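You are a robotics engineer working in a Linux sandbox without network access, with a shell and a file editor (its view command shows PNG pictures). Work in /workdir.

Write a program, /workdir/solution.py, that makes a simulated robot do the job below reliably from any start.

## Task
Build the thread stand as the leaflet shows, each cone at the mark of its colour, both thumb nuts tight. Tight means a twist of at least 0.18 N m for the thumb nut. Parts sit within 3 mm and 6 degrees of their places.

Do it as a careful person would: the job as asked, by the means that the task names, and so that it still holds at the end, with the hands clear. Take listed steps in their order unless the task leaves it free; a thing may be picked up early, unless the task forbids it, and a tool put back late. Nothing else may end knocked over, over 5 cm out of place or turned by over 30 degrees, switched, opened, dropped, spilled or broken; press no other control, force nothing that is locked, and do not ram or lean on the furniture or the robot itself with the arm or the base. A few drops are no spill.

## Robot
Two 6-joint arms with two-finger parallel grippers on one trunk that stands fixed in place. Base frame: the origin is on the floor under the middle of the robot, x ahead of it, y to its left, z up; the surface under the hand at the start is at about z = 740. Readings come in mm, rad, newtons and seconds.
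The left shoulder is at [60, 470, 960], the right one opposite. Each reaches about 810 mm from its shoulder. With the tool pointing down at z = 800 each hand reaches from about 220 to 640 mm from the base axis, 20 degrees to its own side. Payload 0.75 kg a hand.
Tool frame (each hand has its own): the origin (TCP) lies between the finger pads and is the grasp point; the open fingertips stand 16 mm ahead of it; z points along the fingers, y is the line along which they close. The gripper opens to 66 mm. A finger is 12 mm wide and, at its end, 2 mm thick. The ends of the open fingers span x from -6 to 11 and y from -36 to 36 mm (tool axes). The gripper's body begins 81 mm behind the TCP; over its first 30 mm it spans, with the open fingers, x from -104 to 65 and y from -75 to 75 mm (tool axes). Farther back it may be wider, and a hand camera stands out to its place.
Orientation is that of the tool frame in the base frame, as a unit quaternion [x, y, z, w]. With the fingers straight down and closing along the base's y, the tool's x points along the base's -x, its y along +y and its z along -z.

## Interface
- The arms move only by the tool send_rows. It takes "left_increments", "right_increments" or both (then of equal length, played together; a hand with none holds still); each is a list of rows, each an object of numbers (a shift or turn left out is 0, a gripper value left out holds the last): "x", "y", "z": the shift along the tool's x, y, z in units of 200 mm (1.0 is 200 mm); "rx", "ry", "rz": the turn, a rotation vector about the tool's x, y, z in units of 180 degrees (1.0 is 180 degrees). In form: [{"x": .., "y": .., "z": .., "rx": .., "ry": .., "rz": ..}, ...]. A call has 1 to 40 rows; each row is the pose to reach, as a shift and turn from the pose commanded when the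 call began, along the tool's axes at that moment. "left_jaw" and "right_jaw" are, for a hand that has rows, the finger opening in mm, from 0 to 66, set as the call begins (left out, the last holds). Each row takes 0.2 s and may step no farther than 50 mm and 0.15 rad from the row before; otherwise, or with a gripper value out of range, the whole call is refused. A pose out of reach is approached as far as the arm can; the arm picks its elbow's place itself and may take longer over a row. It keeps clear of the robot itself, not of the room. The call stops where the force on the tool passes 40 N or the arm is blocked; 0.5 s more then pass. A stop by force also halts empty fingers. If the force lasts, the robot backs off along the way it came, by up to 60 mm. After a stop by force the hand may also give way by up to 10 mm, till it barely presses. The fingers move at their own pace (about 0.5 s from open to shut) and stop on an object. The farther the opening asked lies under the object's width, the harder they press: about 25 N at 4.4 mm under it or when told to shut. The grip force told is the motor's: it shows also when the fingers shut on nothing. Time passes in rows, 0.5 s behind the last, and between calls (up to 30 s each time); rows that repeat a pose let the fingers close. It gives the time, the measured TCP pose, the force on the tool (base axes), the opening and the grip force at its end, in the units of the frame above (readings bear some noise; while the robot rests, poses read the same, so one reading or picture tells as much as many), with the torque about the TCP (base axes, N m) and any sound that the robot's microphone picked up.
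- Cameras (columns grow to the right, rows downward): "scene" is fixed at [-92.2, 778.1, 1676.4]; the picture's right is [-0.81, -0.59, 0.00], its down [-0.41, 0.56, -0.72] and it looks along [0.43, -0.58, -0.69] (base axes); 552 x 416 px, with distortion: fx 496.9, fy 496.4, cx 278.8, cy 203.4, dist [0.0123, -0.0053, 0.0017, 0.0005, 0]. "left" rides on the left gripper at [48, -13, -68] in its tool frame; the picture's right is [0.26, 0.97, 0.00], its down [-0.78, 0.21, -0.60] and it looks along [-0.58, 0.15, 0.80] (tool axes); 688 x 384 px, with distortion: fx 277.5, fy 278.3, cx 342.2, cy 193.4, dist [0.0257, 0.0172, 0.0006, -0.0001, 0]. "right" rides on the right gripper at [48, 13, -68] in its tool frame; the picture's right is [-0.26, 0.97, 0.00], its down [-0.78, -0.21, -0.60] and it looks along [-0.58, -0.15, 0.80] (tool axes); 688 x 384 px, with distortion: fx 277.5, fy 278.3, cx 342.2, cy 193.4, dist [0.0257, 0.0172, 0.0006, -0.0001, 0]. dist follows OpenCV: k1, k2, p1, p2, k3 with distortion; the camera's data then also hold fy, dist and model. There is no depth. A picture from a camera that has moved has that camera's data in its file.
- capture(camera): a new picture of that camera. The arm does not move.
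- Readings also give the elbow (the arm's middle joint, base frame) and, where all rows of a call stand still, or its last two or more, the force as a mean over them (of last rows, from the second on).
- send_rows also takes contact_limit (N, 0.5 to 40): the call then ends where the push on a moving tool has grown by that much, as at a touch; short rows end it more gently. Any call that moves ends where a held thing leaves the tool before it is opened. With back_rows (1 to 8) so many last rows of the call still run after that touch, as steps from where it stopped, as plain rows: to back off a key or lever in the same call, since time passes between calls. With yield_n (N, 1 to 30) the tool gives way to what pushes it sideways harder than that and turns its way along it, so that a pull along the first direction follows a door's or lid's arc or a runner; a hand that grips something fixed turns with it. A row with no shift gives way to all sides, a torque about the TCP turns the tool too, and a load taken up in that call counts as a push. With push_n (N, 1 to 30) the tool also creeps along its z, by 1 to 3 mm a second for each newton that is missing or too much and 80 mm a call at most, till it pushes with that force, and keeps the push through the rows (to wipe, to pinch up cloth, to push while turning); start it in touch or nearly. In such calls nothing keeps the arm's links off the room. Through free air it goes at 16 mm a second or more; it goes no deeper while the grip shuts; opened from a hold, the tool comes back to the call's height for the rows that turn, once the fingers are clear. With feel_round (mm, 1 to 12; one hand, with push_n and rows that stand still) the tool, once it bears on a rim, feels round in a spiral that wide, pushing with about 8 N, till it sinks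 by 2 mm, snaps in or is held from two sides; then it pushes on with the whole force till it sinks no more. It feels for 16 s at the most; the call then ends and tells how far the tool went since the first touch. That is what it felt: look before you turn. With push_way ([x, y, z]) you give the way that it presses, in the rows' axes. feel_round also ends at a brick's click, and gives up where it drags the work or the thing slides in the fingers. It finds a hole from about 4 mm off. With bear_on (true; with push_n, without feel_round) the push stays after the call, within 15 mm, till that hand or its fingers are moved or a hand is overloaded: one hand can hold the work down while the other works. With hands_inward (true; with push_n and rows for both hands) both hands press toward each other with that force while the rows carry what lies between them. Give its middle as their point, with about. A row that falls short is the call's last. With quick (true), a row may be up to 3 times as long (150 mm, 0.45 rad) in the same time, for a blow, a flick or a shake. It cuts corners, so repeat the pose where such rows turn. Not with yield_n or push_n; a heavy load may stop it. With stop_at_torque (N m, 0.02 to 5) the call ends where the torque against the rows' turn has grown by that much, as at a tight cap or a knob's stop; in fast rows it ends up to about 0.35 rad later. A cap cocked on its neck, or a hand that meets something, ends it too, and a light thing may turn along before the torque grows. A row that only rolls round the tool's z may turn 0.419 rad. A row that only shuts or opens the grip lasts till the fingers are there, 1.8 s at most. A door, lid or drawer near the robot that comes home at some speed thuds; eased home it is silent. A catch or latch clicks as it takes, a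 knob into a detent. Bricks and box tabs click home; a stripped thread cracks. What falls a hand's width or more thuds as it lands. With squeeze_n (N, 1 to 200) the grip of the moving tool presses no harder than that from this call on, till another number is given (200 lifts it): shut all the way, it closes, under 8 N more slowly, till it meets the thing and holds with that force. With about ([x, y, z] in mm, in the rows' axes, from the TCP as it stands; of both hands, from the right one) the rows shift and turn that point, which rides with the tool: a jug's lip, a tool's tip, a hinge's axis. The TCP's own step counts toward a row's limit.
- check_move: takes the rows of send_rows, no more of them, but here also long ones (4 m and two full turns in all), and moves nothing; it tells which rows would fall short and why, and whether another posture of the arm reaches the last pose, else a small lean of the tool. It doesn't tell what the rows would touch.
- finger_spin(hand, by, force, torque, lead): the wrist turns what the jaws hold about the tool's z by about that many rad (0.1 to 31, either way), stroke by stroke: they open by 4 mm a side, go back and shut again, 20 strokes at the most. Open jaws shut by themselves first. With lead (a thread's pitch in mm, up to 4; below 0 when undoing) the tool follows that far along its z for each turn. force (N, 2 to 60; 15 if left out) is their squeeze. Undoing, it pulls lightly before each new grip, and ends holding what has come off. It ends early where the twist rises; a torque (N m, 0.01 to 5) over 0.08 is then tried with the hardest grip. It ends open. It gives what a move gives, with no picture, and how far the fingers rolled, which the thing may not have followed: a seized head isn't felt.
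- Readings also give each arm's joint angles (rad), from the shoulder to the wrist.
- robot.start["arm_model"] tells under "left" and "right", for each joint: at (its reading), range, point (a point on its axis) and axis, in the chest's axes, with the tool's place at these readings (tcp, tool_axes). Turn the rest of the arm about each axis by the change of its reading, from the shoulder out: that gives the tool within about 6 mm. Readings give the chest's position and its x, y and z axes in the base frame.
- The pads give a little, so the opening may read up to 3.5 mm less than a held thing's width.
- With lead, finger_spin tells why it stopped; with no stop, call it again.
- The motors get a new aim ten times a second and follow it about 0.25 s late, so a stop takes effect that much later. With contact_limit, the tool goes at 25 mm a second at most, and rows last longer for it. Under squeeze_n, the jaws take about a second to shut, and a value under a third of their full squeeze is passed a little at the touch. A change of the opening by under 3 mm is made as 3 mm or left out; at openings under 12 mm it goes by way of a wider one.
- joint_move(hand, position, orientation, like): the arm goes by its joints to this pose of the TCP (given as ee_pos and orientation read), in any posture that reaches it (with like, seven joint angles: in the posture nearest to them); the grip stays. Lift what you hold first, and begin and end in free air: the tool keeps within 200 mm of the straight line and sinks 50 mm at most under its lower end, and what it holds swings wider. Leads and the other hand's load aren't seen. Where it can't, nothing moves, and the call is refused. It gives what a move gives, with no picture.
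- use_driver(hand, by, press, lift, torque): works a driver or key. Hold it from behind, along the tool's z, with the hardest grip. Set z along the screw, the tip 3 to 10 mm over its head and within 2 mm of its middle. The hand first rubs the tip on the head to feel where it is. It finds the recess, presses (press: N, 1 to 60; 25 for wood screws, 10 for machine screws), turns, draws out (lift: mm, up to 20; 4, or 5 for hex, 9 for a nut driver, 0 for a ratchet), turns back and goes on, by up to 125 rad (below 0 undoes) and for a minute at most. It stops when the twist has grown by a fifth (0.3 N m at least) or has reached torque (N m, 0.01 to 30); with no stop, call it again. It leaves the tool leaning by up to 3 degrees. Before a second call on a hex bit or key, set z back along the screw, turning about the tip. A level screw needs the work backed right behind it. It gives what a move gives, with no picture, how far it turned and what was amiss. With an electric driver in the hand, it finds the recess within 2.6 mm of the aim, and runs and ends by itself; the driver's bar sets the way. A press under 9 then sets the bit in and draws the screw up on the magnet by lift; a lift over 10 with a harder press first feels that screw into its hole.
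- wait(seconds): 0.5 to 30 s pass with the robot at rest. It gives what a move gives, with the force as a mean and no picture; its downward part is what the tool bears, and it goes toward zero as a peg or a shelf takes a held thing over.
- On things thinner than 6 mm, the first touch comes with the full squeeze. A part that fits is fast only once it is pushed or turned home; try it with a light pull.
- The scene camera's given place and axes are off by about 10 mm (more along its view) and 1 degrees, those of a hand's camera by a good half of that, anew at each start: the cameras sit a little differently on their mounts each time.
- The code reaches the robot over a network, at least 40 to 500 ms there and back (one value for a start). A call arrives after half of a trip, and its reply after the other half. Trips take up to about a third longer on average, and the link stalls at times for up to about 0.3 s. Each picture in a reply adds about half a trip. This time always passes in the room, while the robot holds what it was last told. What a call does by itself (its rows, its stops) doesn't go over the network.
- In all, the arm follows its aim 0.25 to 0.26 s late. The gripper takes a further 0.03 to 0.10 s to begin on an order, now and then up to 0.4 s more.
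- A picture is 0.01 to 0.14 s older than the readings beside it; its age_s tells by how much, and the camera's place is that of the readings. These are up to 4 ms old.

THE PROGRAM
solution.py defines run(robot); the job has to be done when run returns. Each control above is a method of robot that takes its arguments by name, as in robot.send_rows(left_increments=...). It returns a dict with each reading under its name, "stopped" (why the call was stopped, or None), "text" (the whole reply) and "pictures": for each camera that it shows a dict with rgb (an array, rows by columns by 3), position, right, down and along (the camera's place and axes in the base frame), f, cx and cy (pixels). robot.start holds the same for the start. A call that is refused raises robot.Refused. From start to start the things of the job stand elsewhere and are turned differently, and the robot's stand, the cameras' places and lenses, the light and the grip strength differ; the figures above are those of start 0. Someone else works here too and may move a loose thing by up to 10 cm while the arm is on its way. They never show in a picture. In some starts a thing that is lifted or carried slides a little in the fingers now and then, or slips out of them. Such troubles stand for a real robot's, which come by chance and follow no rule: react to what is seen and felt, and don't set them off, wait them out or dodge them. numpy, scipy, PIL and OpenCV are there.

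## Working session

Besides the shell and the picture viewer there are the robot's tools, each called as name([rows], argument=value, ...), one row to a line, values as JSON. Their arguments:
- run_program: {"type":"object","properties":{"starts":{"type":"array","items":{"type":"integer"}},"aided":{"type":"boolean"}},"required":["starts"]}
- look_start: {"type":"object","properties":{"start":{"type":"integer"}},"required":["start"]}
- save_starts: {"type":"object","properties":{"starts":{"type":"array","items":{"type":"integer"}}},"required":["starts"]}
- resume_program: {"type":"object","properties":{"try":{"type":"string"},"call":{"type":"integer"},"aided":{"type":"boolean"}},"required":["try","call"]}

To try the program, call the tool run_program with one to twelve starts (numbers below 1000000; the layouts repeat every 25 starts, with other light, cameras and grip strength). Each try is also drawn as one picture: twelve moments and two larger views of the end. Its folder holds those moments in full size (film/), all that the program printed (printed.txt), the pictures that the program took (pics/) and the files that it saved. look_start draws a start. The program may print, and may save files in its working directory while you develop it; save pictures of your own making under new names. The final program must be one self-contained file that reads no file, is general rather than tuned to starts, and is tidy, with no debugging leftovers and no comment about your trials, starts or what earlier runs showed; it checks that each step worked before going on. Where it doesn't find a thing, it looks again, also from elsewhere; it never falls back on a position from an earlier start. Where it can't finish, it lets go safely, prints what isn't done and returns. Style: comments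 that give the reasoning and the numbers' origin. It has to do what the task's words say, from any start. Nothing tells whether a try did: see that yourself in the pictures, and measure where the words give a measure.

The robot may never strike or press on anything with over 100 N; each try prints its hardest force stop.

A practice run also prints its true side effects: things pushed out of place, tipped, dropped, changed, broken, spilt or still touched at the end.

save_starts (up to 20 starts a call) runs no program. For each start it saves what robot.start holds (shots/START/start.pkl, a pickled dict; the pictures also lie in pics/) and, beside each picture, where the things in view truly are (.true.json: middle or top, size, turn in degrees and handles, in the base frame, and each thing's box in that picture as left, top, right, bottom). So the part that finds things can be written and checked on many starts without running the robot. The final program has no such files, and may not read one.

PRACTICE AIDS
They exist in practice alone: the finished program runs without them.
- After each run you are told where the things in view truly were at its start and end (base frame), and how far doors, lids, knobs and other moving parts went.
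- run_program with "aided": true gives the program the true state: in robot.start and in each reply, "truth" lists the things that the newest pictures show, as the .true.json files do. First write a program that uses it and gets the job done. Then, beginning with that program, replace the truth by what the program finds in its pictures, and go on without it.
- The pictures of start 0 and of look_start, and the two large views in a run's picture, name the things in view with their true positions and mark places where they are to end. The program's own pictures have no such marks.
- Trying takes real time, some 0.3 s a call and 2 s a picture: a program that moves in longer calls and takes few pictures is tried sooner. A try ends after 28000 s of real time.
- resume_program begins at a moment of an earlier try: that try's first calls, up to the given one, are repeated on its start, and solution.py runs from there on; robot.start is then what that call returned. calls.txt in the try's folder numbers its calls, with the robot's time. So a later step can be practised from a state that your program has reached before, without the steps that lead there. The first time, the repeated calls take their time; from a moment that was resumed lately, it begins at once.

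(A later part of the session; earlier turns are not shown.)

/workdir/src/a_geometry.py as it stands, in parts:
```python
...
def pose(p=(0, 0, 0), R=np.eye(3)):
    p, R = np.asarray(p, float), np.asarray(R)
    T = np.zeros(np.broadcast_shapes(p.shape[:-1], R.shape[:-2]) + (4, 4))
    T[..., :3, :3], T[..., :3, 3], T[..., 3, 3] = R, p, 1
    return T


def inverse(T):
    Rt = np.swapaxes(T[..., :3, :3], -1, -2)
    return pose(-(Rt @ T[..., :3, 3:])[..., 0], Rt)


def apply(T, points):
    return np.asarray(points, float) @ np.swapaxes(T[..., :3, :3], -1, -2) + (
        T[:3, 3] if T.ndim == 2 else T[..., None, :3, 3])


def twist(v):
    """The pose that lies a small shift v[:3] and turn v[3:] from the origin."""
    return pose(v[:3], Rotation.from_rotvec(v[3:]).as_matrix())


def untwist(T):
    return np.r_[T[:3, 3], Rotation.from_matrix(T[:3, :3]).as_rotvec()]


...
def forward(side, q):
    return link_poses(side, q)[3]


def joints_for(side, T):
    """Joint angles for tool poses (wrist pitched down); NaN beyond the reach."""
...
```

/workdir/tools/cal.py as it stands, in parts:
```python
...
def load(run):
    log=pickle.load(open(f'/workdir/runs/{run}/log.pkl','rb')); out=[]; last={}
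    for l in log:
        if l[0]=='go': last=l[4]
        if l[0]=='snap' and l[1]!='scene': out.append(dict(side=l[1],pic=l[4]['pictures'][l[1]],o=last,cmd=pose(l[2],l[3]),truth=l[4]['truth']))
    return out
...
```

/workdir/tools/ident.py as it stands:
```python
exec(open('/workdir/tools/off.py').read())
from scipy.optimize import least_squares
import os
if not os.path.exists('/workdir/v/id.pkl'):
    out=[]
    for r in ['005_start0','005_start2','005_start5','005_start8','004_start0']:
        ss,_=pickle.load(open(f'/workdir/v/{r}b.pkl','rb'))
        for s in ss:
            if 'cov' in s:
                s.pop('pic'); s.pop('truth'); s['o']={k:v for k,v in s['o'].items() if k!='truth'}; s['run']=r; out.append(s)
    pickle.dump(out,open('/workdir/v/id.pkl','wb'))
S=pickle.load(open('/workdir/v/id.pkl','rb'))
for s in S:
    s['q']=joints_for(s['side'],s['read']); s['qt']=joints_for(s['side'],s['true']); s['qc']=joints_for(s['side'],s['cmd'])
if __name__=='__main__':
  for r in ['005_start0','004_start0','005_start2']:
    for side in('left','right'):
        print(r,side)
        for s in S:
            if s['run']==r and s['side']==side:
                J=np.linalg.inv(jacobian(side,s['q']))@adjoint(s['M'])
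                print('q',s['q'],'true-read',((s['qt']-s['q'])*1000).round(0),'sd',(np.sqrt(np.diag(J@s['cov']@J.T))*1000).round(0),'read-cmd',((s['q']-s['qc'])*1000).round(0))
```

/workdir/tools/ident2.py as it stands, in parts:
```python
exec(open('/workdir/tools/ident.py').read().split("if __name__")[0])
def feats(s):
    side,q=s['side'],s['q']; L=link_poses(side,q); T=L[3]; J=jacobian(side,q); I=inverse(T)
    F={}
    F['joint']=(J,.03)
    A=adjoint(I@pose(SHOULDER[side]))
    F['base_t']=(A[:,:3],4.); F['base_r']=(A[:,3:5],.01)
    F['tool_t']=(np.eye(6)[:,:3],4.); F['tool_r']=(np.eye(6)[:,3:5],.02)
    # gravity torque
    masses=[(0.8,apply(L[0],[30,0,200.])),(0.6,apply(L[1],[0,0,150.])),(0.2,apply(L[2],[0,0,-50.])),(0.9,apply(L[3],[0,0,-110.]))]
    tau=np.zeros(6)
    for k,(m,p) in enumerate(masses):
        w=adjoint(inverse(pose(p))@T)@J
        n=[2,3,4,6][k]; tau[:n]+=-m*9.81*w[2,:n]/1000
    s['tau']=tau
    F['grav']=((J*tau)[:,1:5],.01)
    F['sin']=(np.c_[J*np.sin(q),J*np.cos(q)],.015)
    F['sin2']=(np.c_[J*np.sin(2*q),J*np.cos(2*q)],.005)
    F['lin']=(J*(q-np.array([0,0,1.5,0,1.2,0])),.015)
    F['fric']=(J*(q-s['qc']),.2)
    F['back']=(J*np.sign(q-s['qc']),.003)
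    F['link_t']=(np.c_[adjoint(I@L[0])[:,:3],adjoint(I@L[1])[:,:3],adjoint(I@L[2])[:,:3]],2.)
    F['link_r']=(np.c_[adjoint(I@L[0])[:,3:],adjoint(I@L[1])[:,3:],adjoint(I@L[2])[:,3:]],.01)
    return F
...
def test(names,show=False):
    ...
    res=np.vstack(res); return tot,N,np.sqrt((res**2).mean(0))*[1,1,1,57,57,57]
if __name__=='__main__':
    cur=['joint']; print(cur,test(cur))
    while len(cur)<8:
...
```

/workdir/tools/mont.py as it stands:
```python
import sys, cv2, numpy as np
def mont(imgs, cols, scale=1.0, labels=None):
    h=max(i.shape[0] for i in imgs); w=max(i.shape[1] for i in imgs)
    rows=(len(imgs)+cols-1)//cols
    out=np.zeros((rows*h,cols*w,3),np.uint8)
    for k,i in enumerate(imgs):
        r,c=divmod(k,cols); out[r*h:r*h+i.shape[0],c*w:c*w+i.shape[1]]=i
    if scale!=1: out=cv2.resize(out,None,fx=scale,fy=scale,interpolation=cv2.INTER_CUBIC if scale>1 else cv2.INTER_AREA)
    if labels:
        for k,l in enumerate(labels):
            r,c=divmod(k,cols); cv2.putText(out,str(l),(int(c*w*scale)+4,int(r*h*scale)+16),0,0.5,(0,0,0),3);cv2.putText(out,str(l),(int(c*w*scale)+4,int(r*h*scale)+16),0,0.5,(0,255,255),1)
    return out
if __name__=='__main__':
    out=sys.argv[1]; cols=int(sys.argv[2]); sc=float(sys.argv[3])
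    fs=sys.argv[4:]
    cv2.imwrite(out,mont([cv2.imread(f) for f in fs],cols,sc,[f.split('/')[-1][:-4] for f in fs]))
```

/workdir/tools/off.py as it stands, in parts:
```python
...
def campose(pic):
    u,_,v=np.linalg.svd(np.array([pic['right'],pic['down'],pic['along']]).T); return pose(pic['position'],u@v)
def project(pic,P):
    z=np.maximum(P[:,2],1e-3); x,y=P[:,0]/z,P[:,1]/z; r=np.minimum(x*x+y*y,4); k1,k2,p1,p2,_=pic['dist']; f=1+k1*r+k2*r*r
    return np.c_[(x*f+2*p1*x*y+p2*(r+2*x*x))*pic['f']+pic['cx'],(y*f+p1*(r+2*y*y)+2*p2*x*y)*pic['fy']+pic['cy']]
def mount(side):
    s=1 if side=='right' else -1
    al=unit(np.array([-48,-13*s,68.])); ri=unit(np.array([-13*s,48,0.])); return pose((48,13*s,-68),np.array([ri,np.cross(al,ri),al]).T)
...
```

View /workdir/v/a.png

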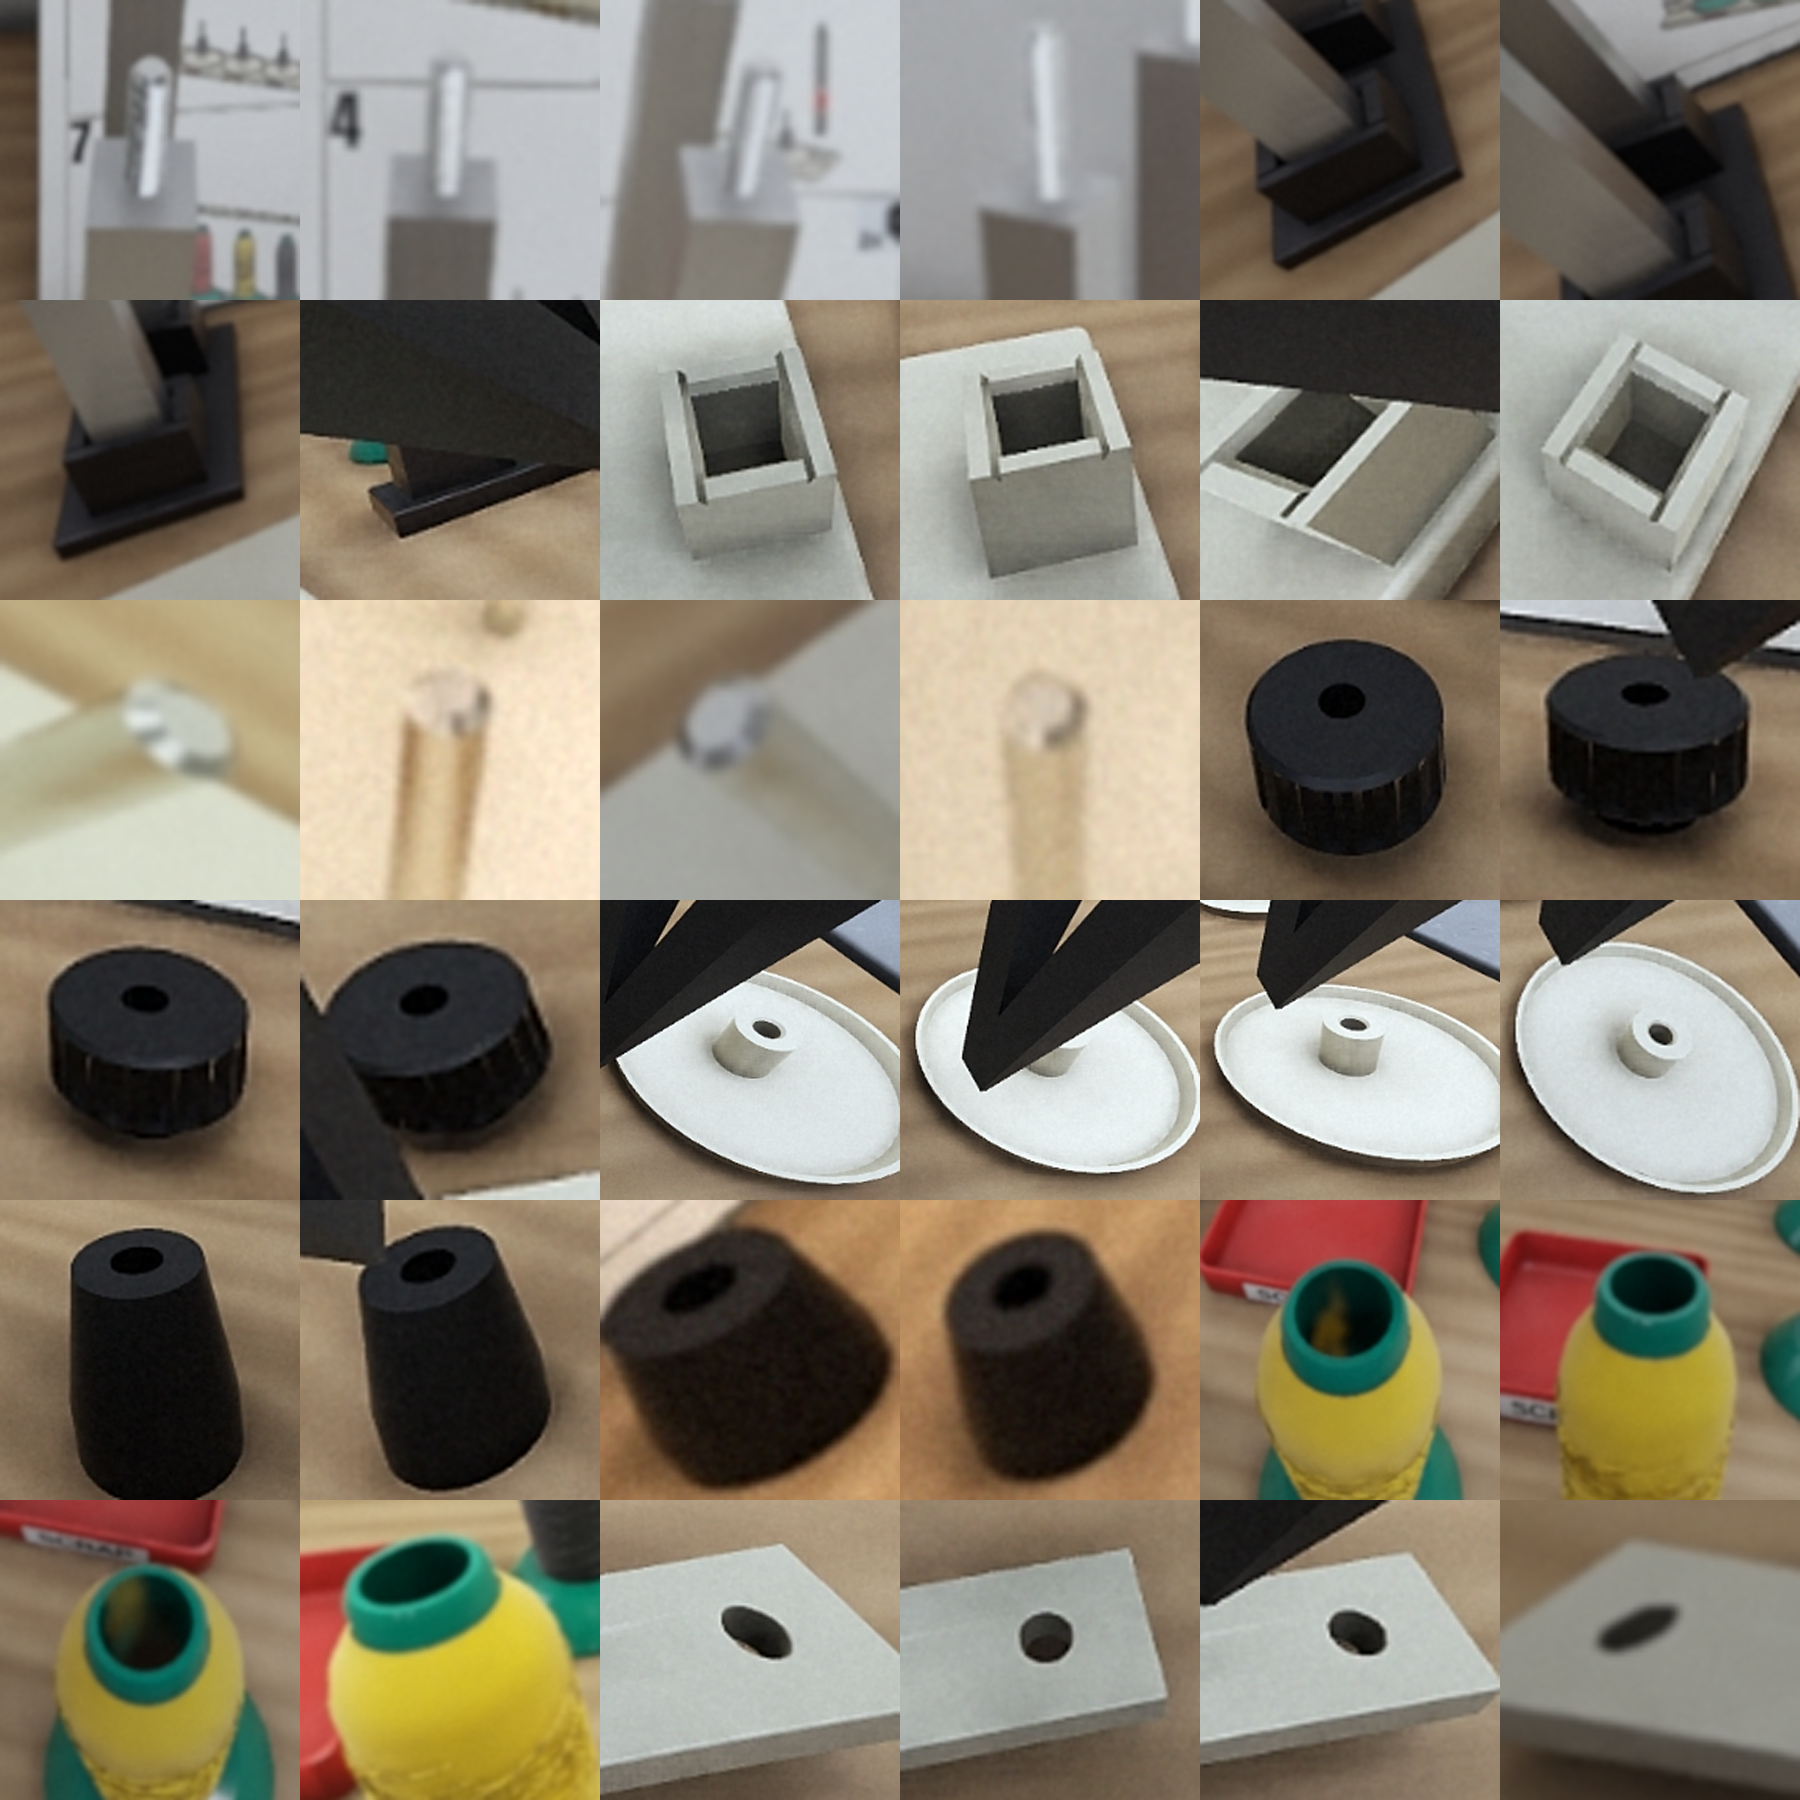

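```bash
cd /workdir && cat > /tmp/t.py <<'EOF'
exec(open('/workdir/tools/off.py').read()); exec(open('/workdir/tools/dev.py').read())
ims=[]
for st in range(20):
    s=pickle.load(open(f'shots/{st}/start.pkl','rb')); pic=s['pictures']['scene']
    X,Y=np.meshgrid(np.arange(900,180,-2.5),np.arange(780,-480,-2.5),indexing='ij'); P=np.stack([X,Y,0*X+740],-1).reshape(-1,3)
    uv=project(pic,apply(inverse(campose(pic)),P)).reshape(X.shape+(2,)).astype(np.float32)
    im=cv2.remap(pic['rgb'][:,:,::-1].copy(),uv,None,cv2.INTER_CUBIC)
    for x in(250,650,750): im[int((900-x)/2.5),::4]=(0,0,255)
    for y in(-300,0,300,550): im[::4,int((780-y)/2.5)]=(0,0,255)
    ims.append(im)
    m=[]
    for side in('left','right'):
        T=pose(s[side+'_ee_pos'],Rotation.from_quat(s[side+'_orientation']).as_matrix()); m+=list(untwist(inverse(T@mount(side))@campose(s['pictures'][side]))*[1,1,1,1000,1000,1000])
    print(st,s['chest position'],s['chest axes'][0],np.round(m,1),s['left_ee_pos'],s['right_ee_pos'])
print(s['arm_model']['left'])
cv2.imwrite('v/a.png',mont(ims,4,1,[str(i) for i in range(20)]))
EOF
python3 /tmp/t.py
```

```text
0 [-0.1, 0.0, 960.0] [1.0, 0.0, 0.0] [ 1.6 -0.1  0.1 -8.7 -1.6  4.3 -0.   1.4  0.6 -6.   4.3 -3.7] [363.6, 668.1, 995.2] [396.8, -291.4, 1083.0]
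1 [0.1, -0.1, 960.1] [1.0, 0.0, 0.0] [ 1.   0.4  0.3 -6.4 -3.6  3.9 -0.7  1.2  0.6 -7.3  4.  -4.3] [344.8, 82.0, 1036.5] [411.7, -285.1, 1035.0]
2 [-0.1, 0.0, 959.7] [1.0, 0.0004, 0.0] [-0.5 -0.7 -0.1 -9.3 -5.1  4.7  0.5  0.3 -0.2 -6.9  3.9 -3.1] [348.3, 693.9, 1071.0] [371.5, -192.5, 1010.5]
3 [0.0, 0.1, 960.1] [1.0, 0.0, 0.0] [ 1.4  0.7  1.  -8.8 -4.2  3.4 -0.5  0.9  0.9 -8.3  0.7 -5.9] [306.8, 177.4, 1108.3] [337.0, -108.0, 1009.5]
4 [-0.0, -0.1, 959.9] [1.0, 0.0, 0.0] [-0.6  0.2  0.4 -9.4 -2.9  3.9  0.2 -0.  -0.1 -9.7  2.2 -5.9] [371.5, 658.8, 1055.0] [362.7, -208.7, 1055.3]
5 [0.1, -0.1, 960.1] [1.0, 0.0004, 0.0] [ 1.   0.7  0.8 -9.3 -2.7  5.9 -0.8  0.7  0.4 -9.6  4.1 -3.6] [344.8, 695.9, 1043.4] [328.3, -132.5, 1032.5]
6 [-0.1, -0.0, 960.1] [1.0, 0.0, 0.0] [ 1.3 -0.4  0.2 -9.7 -1.   4.7 -0.   1.3  0.3 -8.4  6.2 -3.3] [340.8, 97.4, 1009.7] [312.5, -166.2, 1065.3]
7 [-0.2, 0.1, 959.9] [1.0, 0.0, 0.0] [ 0.4 -0.7 -0.4 -8.2 -4.8  5.4  0.2  1.   0.4 -8.7  2.3 -2.7] [309.1, 173.6, 1110.8] [329.4, -129.5, 1009.7]
8 [0.1, -0.0, 959.9] [1.0, 0.0, 0.0] [ 1.4  1.2  1.  -5.4 -4.1  5.8 -0.7  1.2  0.7 -7.   1.8 -4.9] [288.1, 36.4, 1060.1] [361.3, -211.2, 1045.0]
9 [-0.0, 0.2, 959.9] [1.0, 0.0004, 0.0] [ 0.5 -0.7 -0.1 -8.9 -3.   6.   0.4  1.1  0.2 -8.8  5.  -2.1] [340.9, 95.4, 1041.9] [350.5, -227.3, 1041.6]
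10 [-0.0, -0.0, 959.9] [1.0, 0.0, 0.0] [ 1.3  0.2  0.7 -6.3 -5.3  4.7 -0.  -0.2  0.4 -7.7  1.5 -3.8] [346.5, 72.8, 1008.8] [333.9, -252.2, 1058.7]
11 [-0.0, -0.2, 960.0] [1.0, 0.0, 0.0] [-0.3  0.8  1.  -9.3 -1.3  4.7 -0.3 -0.1 -0.  -6.5  3.8 -5. ] [364.5, 666.4, 995.7] [294.4, -197.1, 1101.1]
12 [-0.1, -0.1, 959.9] [1.0, 0.0, 0.0] [-0.6 -0.2 -0.2 -7.6 -3.3  5.3  0.2 -0.1 -0.1 -7.6  3.3 -4.8] [367.8, 661.4, 995.1] [349.0, -231.3, 1065.3]
13 [-0.1, -0.0, 959.9] [1.0, 0.0, 0.0] [ 0.9 -0.2  0.7 -7.  -4.4  4.3  0.4  0.8  0.2 -8.6  1.3 -5.5] [319.9, 725.1, 1053.8] [315.0, -162.0, 1041.8]
14 [-0.0, -0.0, 960.1] [1.0, 0.0, 0.0] [-0.5  1.1  1.2 -9.2 -2.8  4.8 -0.8  0.1 -0.2 -7.3  2.3 -6.6] [337.8, 105.2, 1009.5] [396.7, -308.8, 1068.5]
15 [-0.0, -0.1, 960.0] [1.0, 0.0, 0.0] [ 1.1 -0.4  0.1 -9.  -5.3  3.1  0.2  1.1  0.5 -9.6  1.9 -6. ] [321.5, 149.4, 1059.4] [340.4, -96.0, 1009.1]
16 [0.1, -0.1, 959.9] [1.0, 0.0, 0.0] [-0.7 -0.   0.6 -9.4 -2.7  3.3  0.2  0.5 -0.2 -7.6  2.9 -6. ] [365.5, 667.2, 1024.3] [353.0, -224.7, 1067.9]
17 [-0.1, 0.1, 959.9] [1.0, 0.0, 0.0] [ 0.2 -0.8 -0.4 -5.7 -0.4  4.1  0.6  0.5  0.5 -7.2  3.6 -5.8] [342.5, 91.6, 1032.5] [304.4, -181.7, 1102.4]
18 [-0.0, 0.2, 960.0] [1.0, 0.0, 0.0] [  1.    0.9   1.1  -7.9  -3.6   4.6  -0.8   0.8   0.3 -10.9   1.3  -3. ] [309.5, 173.2, 1103.8] [260.6, -127.5, 1096.4]
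19 [-0.1, -0.1, 959.9] [1.0, 0.0, 0.0] [-0.5  0.5  1.2 -8.  -1.6  4.2 -0.6  0.5 -0.1 -6.7  4.5 -4.7] [341.0, 94.8, 1029.3] [368.1, -252.4, 1038.4]
{'at': [0.92799, 0.39951, 0.0, 1.11911, 0.00122, 1.63537, 0.92799], 'range': [[-3.05433, 3.05433], [-1.81514, 1.22173], [0.0, 0.0], [0.03491, 3.10669], [-3.05433, 3.05433], [-1.8326, 2.19911], [-3.05433, 3.05433]], 'point': [[60.0, 470.0, -48.0], [60.0, 470.0, 0.0], [60.0, 470.0, 0.0], [162.8, 332.7, 253.2], [282.6, 172.9, 263.7], [342.4, 92.9, 268.9], [341.6, 93.9, 164.2]], 'axis': [[0.0, 0.0, -1.0], [0.8004, 0.5995, 0.0], [0.0, 0.0, 0.0], [0.8004, 0.5995, 0.0], [-0.5987, 0.7993, -0.0522], [0.8004, 0.5994, -0.0012], [0.0083, -0.0091, 0.9999]], 'slides': [False, False, False, False, False, False, False], 'tcp': [340.8, 94.7, 69.2], 'tool_axes': [[-1.0, -0.0009, 0.0075], [-0.0008, 1.0, 0.0091], [-0.0075, 0.0091, -0.9999]]}
```

View /workdir/v/a.png

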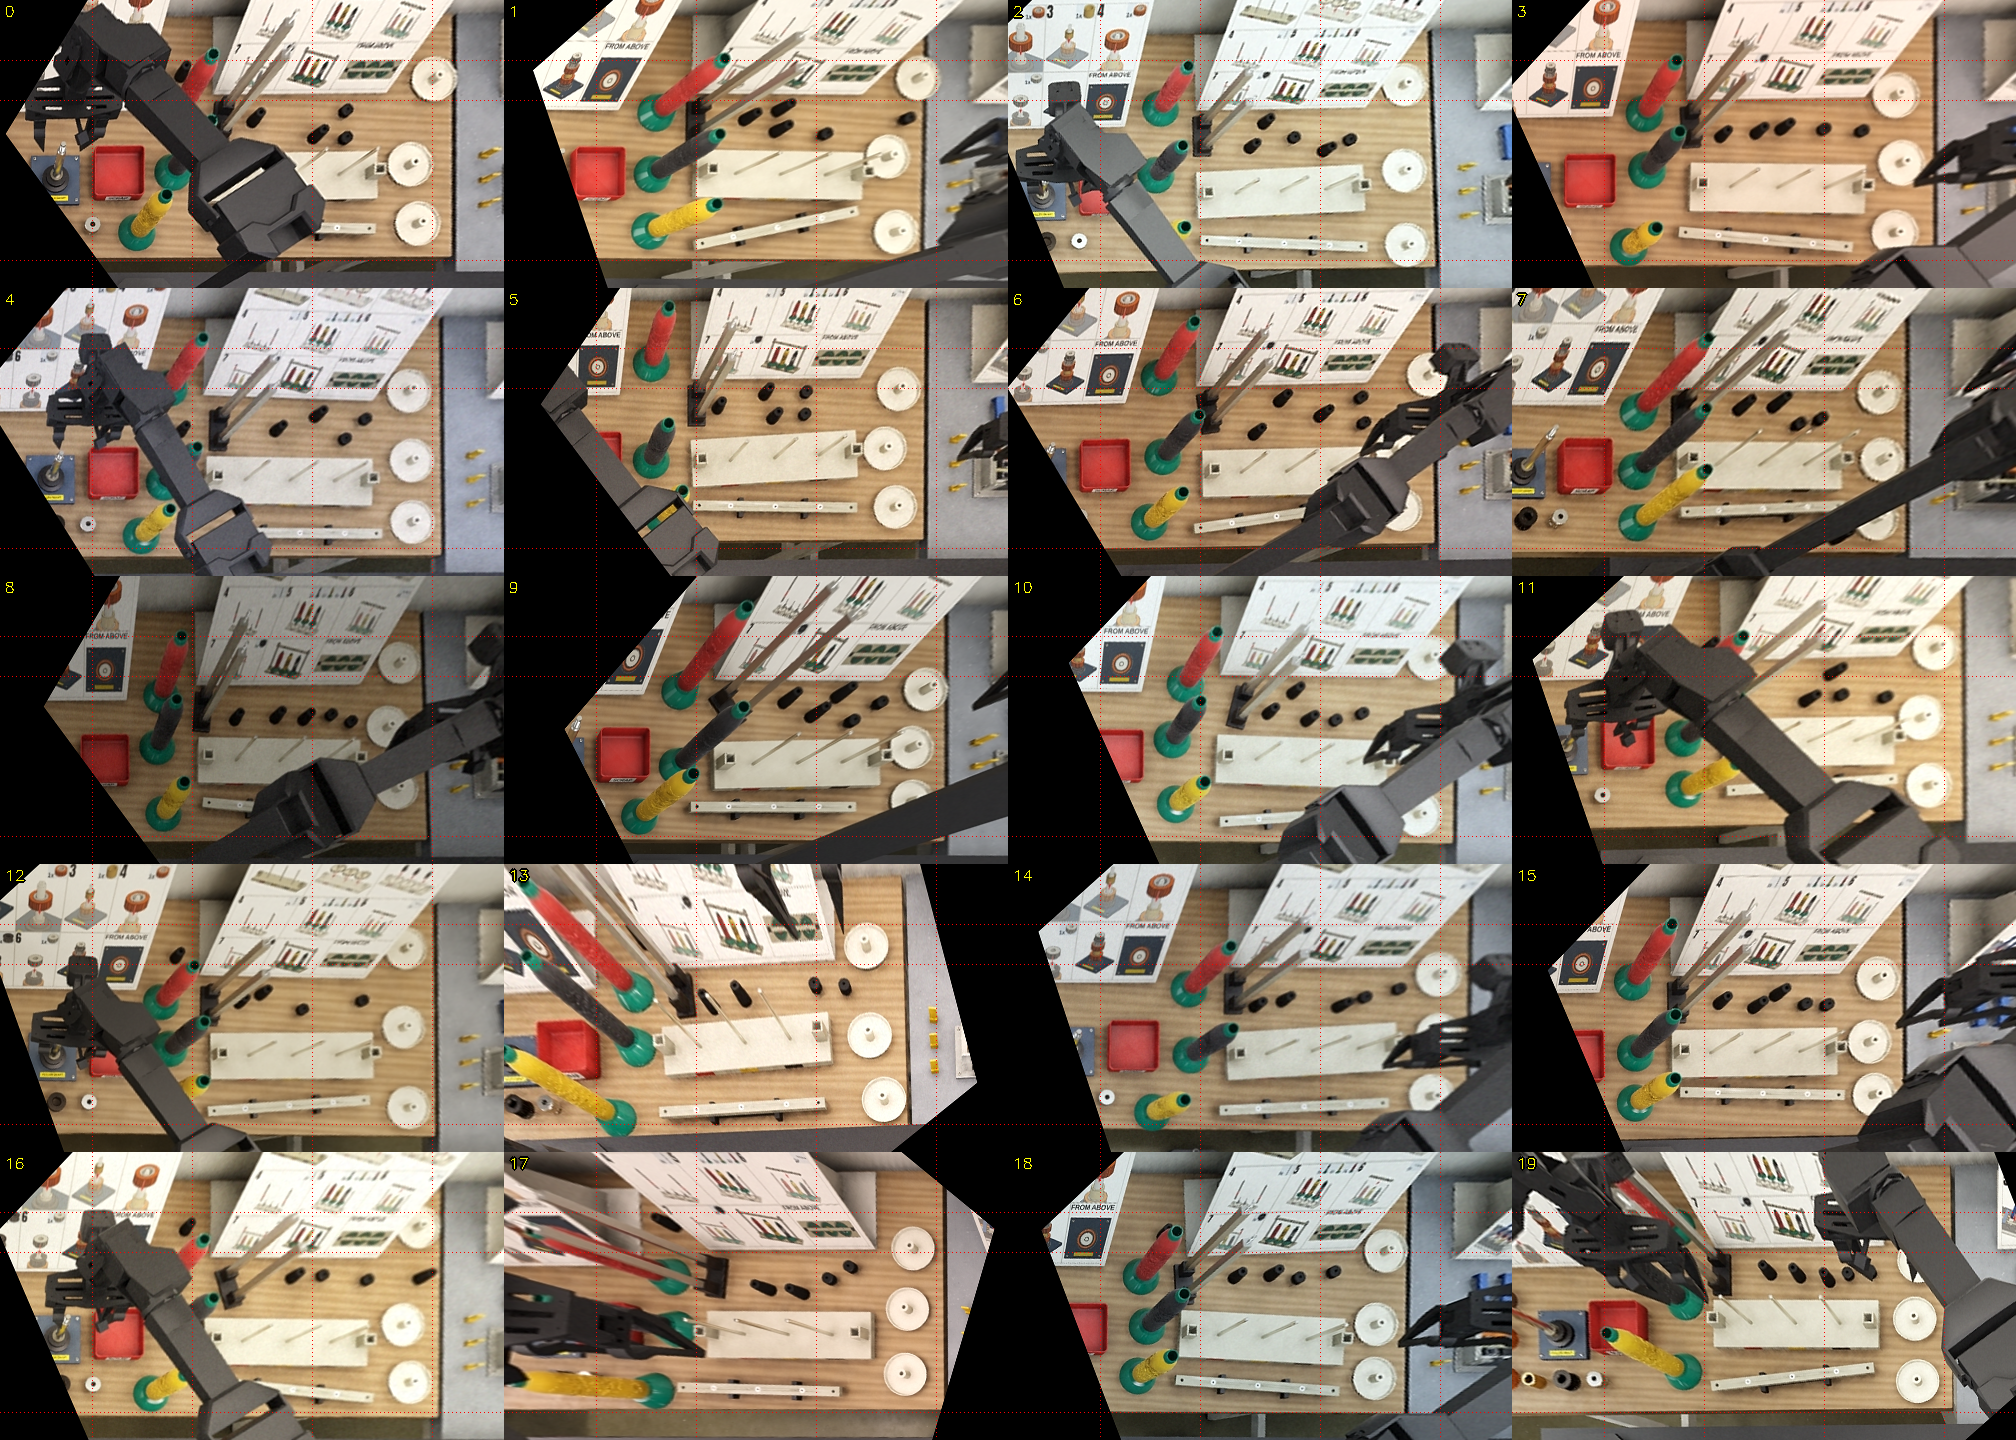

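```bash
cd /workdir && cat > /tmp/t.py <<'EOF'
src=open('/workdir/tools/ident2.py').read().split("if __name__=='__main__':\n    cur")[0]
src=src.replace("def feats(s):","""NM={}
for s in S: NM.setdefault((s['run'],s['side']),[]).append(untwist(inverse(pose(s['o'][s['side']+'_ee_pos'],Rotation.from_quat(s['o'][s['side']+'_orientation']).as_matrix()))@s['read']))
for k,v in NM.items(): print(k,np.mean(v,0)*[1,1,1,1e3,1e3,1e3],np.std(v,0)*[1,1,1,1e3,1e3,1e3])
for s in S:
    s['read']=s['read']@inverse(twist(np.mean(NM[s['run'],s['side']],0))); s['q']=joints_for(s['side'],s['read'])
def feats(s):""")
exec(src)
print(test(['joint', 'base_t', 'tool_r', 'tool_t', 'base_r'],True))
EOF
python3 /tmp/t.py | grep -v "base_r"
```

```text
('005_start0', 'left') [ 0.14  0.78 -0.31 -2.91 -6.9   4.94] [0.37 0.67 0.23 0.76 0.62 0.72]
('005_start0', 'right') [-1.57 -0.77 -0.59  1.   -7.74 -6.08] [0.28 0.32 0.17 0.76 1.11 0.83]
('005_start2', 'left') [-1.07 -0.65 -0.17 -2.58 -8.26  7.25] [0.67 0.25 0.28 0.86 1.05 1.26]
('005_start2', 'right') [-1.3   0.33 -0.58  2.35 -8.57 -4.85] [0.23 0.25 0.24 0.8  0.89 1.38]
('005_start5', 'left') [-0.99  1.29 -0.11 -3.04 -7.46  6.99] [0.56 0.33 0.35 0.72 1.08 0.94]
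('005_start5', 'right') [-1.06 -0.88 -0.65  1.73 -8.64 -4.69] [0.29 0.26 0.27 0.82 1.06 0.9 ]
('005_start8', 'left') [-1.02  1.38 -0.08 -1.56 -6.89  5.79] [0.51 0.18 0.25 0.85 1.   0.75]
('005_start8', 'right') [-1.06 -1.01 -0.61  1.4  -6.94 -5.1 ] [0.31 0.22 0.2  1.07 0.84 0.74]
('004_start0', 'right') [-1.77 -0.65 -0.5   0.68 -7.78 -6.34] [0.2  0.27 0.25 0.83 0.91 0.83]
('004_start0', 'left') [-0.14  1.44 -0.14 -2.81 -7.13  4.79] [0.14 0.19 0.25 0.66 0.53 0.8 ]
('0', 'left') chi2/n 7.32
    joint [ -6.8  -3.5   4.2  23.5 -44.5 -36.6] +- [0.3 0.7 0.5 0.2 0.4 0.3]
    base_t [-7.8 -2.6  0.7] +- [0.1 0.1 0.2]
    tool_r [-0.6 -8. ] +- [0.2 0.3]
    tool_t [-1.2  0.7  0.8] +- [0.1 0.1 0.2]
('0', 'right') chi2/n 1.76
    joint [  9.1   0.8   1.3 -26.3 -16.  -29.1] +- [0.2 0.7 0.4 0.1 0.3 0.2]
    base_t [-2.9  1.4 -0.6] +- [0.1 0.1 0.2]
    tool_r [-8.2 -7.8] +- [0.2 0.2]
    tool_t [-2.7 -0.3 -0.4] +- [0.1 0.1 0.1]
('2', 'left') chi2/n 1.35
    joint [  6.    3.9  -7.3 -15.4  46.9  -2. ] +- [0.4 0.8 0.5 0.2 0.4 0.4]
    base_t [ 6.8  1.3 -1.5] +- [0.2 0.2 0.3]
    tool_r [ 2.2 -8.5] +- [0.2 0.4]
    tool_t [-2.5 -0.5 -0.9] +- [0.1 0.1 0.2]
('2', 'right') chi2/n 0.68
    joint [ 11.8  -9.4   3.8 -35.9 -18.7   7.9] +- [0.6 1.2 0.6 0.2 0.4 0.6]
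    base_t [-2.7  1.1 -0.8] +- [0.3 0.3 0.4]
    tool_r [ -0.7 -10.5] +- [0.4 0.6]
    tool_t [-2.4  0.6 -0.1] +- [0.2 0.1 0.3]
('5', 'left') chi2/n 0.75
    joint [ 1.1  7.3 -1.6 -3.1 11.  13.1] +- [0.5 1.4 0.8 0.2 0.7 0.6]
    base_t [ 0.8 -1.  -0.5] +- [0.3 0.2 0.5]
    tool_r [-4.4 -6.5] +- [0.3 0.4]
    tool_t [-2.2  1.1  0. ] +- [0.1 0.1 0.3]
('5', 'right') chi2/n 0.86
    joint [  8.9   0.2  -8.  -25.1 -32.5  -7.7] +- [0.6 1.3 0.6 0.2 0.4 0.6]
    base_t [-8.7  1.5 -1.4] +- [0.3 0.3 0.4]
    tool_r [ -0.  -13.7] +- [0.4 0.6]
    tool_t [-2.4 -0.3 -0.5] +- [0.2 0.1 0.3]
('8', 'left') chi2/n 1.62
    joint [-17.4   1.5  -1.   59.2 -24.3  19.1] +- [0.5 1.5 0.7 0.3 0.6 0.6]
    base_t [-5.9 -4.7 -0.3] +- [0.2 0.2 0.3]
    tool_r [ 4.  -6.9] +- [0.4 0.4]
    tool_t [-2.2  1.3 -0.6] +- [0.1 0.1 0.2]
('8', 'right') chi2/n 0.45
    joint [ -9.3  -2.7 -10.1  21.5 -18.7   4. ] +- [0.7 1.1 0.6 0.2 0.5 0.7]
    base_t [-6.5  0.6 -2.3] +- [0.3 0.3 0.3]
    tool_r [11.2 -4.5] +- [0.4 0.5]
    tool_t [-3.9 -3.   4.9] +- [0.1 0.1 0.2]
(np.float64(3397.25254963879), 1068, array([0.39, 0.25, 0.65, 0.06, 0.12, 0.04]))
```

```bash
cd /workdir && cat > /tmp/t2.py <<'EOF'
exec(open('/workdir/tools/off.py').read())
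ims=[]
for r in ['005_start0','005_start5']:
    ss,things=pickle.load(open(f'/workdir/v/{r}b.pkl','rb'))
    ss=[s for s in ss if 'cov' in s]
    for z,xr,yr,p in((740,(800,560),(420,-200),1.),):
        X,Y=np.meshgrid(np.arange(*xr,-p),np.arange(*yr,-p),indexing='ij'); P=np.stack([X,Y,0*X+z],-1).reshape(-1,3); acc=[]
        for s in ss:
            Pc=apply(inverse(s['true']@s['M']),P); uv=project(s['pic'],Pc).reshape(X.shape+(2,)).astype(np.float32)
            im=cv2.remap(s['pic']['rgb'][:,:,::-1].astype(np.float32),uv,None,cv2.INTER_LINEAR,borderValue=(np.nan,)*3); im[(Pc[:,2]<10).reshape(X.shape)]=np.nan; im[im.mean(2)<45]=np.nan; acc.append(im)
        im=np.nan_to_num(np.nanmedian(acc,0)).astype(np.uint8); im[::50,::3]=(0,0,255); im[::3,20::50]=(0,0,255); ims.append(cv2.resize(im,None,fx=1.5,fy=1.5))
    for s in (ss[0],ss[len(ss)//2+1]):
        im=s['pic']['rgb'][:,:,::-1].copy(); foot=[T for k,T in things if k=='foot'][0]; ims.append(im)
    print([T[:2,3] for k,T in things if k=='foot'])
cv2.imwrite('v/a.png',mont([ims[0],ims[3]],1))
EOF
python3 /tmp/t2.py 2>/dev/null
```

```text
[array([437.22,  80.35])]
[array([443.54, 114.41])]
```

View /workdir/v/a.png

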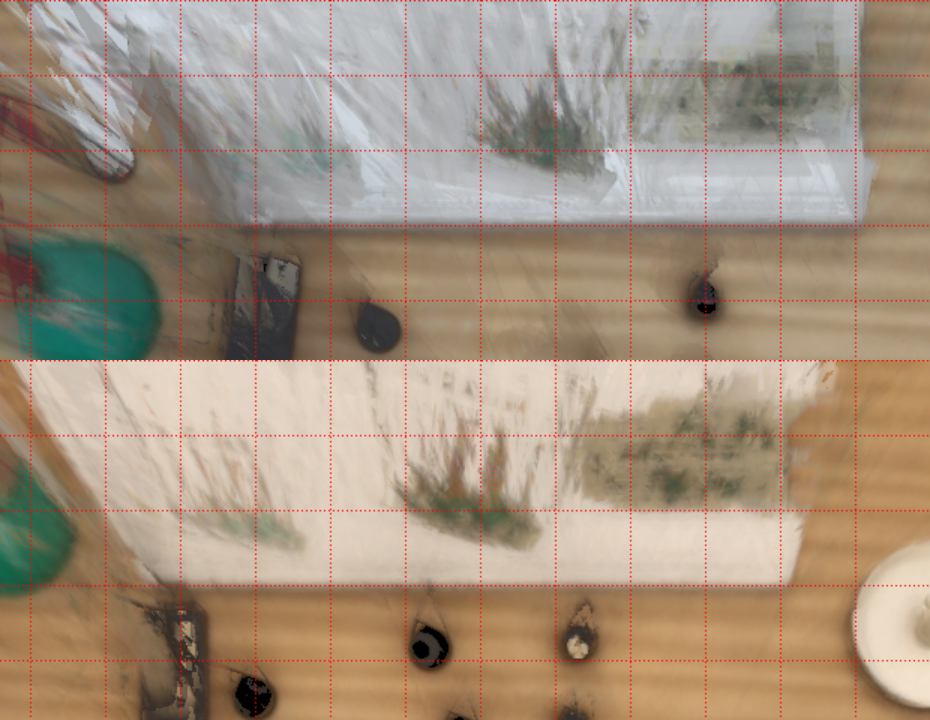

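```bash
cd /workdir && cat > /tmp/t.py <<'EOF'
src=open('/workdir/tools/ident2.py').read().split("if __name__=='__main__':\n    cur")[0]
src=src.replace("def feats(s):","""S=[s for s in S if s['run']!='004_start0' or s['side']=='right']
NM={}
for s in S:
    s['ee']=pose(s['o'][s['side']+'_ee_pos'],Rotation.from_quat(s['o'][s['side']+'_orientation']).as_matrix())
    s['fk']=forward(s['side'],np.array(s['o'][s['side']+'_joint angles'])[[0,1,3,4,5,6]]*([-1,1,1,-1,1,-1] if s['side']=='left' else 1))
    NM.setdefault((s['run'],s['side']),[]).append(s)
for k,v in NM.items():
  for a,b in(('read','ee'),('ee','fk'),('read','fk')):
    A=np.vstack([np.c_[np.eye(3),s['ee'][:3,:3]] for s in v]); y=np.concatenate([s[a][:3,3]-s[b][:3,3] for s in v]); x=np.linalg.lstsq(A,y,rcond=None)[0]
    if MODE=='read': print(k,a,b,x,(y-A@x).reshape(-1,3).std(0))
for s in S:
    s['read']=s[MODE]; s['q']=joints_for(s['side'],s['read'])
def feats(s):""")
for MODE in('read','ee','fk'):
    exec(src)
    print(MODE,test(['joint', 'base_t', 'tool_r', 'tool_t', 'base_r']))
EOF
python3 /tmp/t.py
```

```text
('005_start0', 'left') read ee [-0.83  1.27 -0.73 -1.2   0.23 -0.71] [0.14 0.14 0.14]
('005_start0', 'left') ee fk [ 0.13 -0.13 -0.28  0.13  0.04 -0.28] [0.24 0.21 0.3 ]
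('005_start0', 'left') read fk [-0.69  1.13 -1.01 -1.06  0.27 -0.99] [0.25 0.24 0.34]
('005_start0', 'right') read ee [ 0.79 -0.01 -0.04 -1.14 -0.27 -0.76] [0.11 0.16 0.12]
('005_start0', 'right') ee fk [ 0.3  -0.09 -0.29 -0.1   0.12 -0.22] [0.2  0.25 0.25]
('005_start0', 'right') read fk [ 1.09 -0.1  -0.34 -1.24 -0.15 -0.97] [0.23 0.29 0.29]
('005_start2', 'left') read ee [-0.53 -1.07 -0.12 -1.06  0.3  -0.29] [0.15 0.14 0.17]
('005_start2', 'left') ee fk [ 0.05  0.08 -0.25 -0.05 -0.07 -0.2 ] [0.3  0.23 0.3 ]
('005_start2', 'left') read fk [-0.47 -0.99 -0.38 -1.11  0.24 -0.48] [0.34 0.23 0.35]
('005_start2', 'right') read ee [-0.13  0.51  0.31 -1.06 -0.12 -0.34] [0.15 0.22 0.22]
('005_start2', 'right') ee fk [-0.03 -0.03  0.38  0.09  0.16  0.38] [0.29 0.28 0.32]
('005_start2', 'right') read fk [-0.16  0.48  0.69 -0.97  0.04  0.04] [0.33 0.28 0.31]
('005_start5', 'left') read ee [ 0.48  1.05 -0.39 -1.12  0.31 -0.5 ] [0.19 0.16 0.36]
('005_start5', 'left') ee fk [ 0.17 -0.   -0.28  0.06 -0.1  -0.39] [0.19 0.35 0.36]
('005_start5', 'left') read fk [ 0.65  1.05 -0.67 -1.07  0.21 -0.89] [0.21 0.38 0.38]
('005_start5', 'right') read ee [ 0.34 -0.54  0.85 -0.84 -0.34  0.18] [0.16 0.25 0.19]
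('005_start5', 'right') ee fk [ 0.09  0.   -0.74 -0.2  -0.01 -0.77] [0.27 0.34 0.43]
('005_start5', 'right') read fk [ 0.43 -0.53  0.12 -1.04 -0.35 -0.59] [0.25 0.33 0.35]
('005_start8', 'left') read ee [ 0.52  1.04 -0.77 -1.08  0.31 -0.84] [0.25 0.18 0.19]
('005_start8', 'left') ee fk [ 0.1  -0.01 -0.1  -0.01  0.06 -0.21] [0.29 0.22 0.27]
('005_start8', 'left') read fk [ 0.62  1.03 -0.86 -1.09  0.37 -1.05] [0.32 0.23 0.28]
('005_start8', 'right') read ee [ 0.42 -0.58  0.23 -0.98 -0.36 -0.37] [0.12 0.23 0.17]
('005_start8', 'right') ee fk [-0.03  0.01 -0.72 -0.29  0.06 -0.75] [0.26 0.21 0.35]
('005_start8', 'right') read fk [ 0.39 -0.57 -0.49 -1.27 -0.3  -1.12] [0.28 0.23 0.35]
('004_start0', 'right') read ee [ 0.77 -0.05  0.2  -1.17 -0.22 -0.41] [0.18 0.14 0.19]
('004_start0', 'right') ee fk [ 0.32  0.18 -0.17  0.24  0.02 -0.24] [0.23 0.31 0.36]
('004_start0', 'right') read fk [ 1.1   0.13  0.03 -0.93 -0.2  -0.65] [0.28 0.29 0.39]
read (np.float64(2364.234245699588), 1008, array([0.26, 0.22, 0.25, 0.06, 0.11, 0.04]))
ee (np.float64(3708.62375310342), 1008, array([0.3 , 0.24, 0.29, 0.07, 0.12, 0.06]))
fk (np.float64(6846.377112925746), 1008, array([0.37, 0.34, 0.39, 0.07, 0.12, 0.07]))
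```

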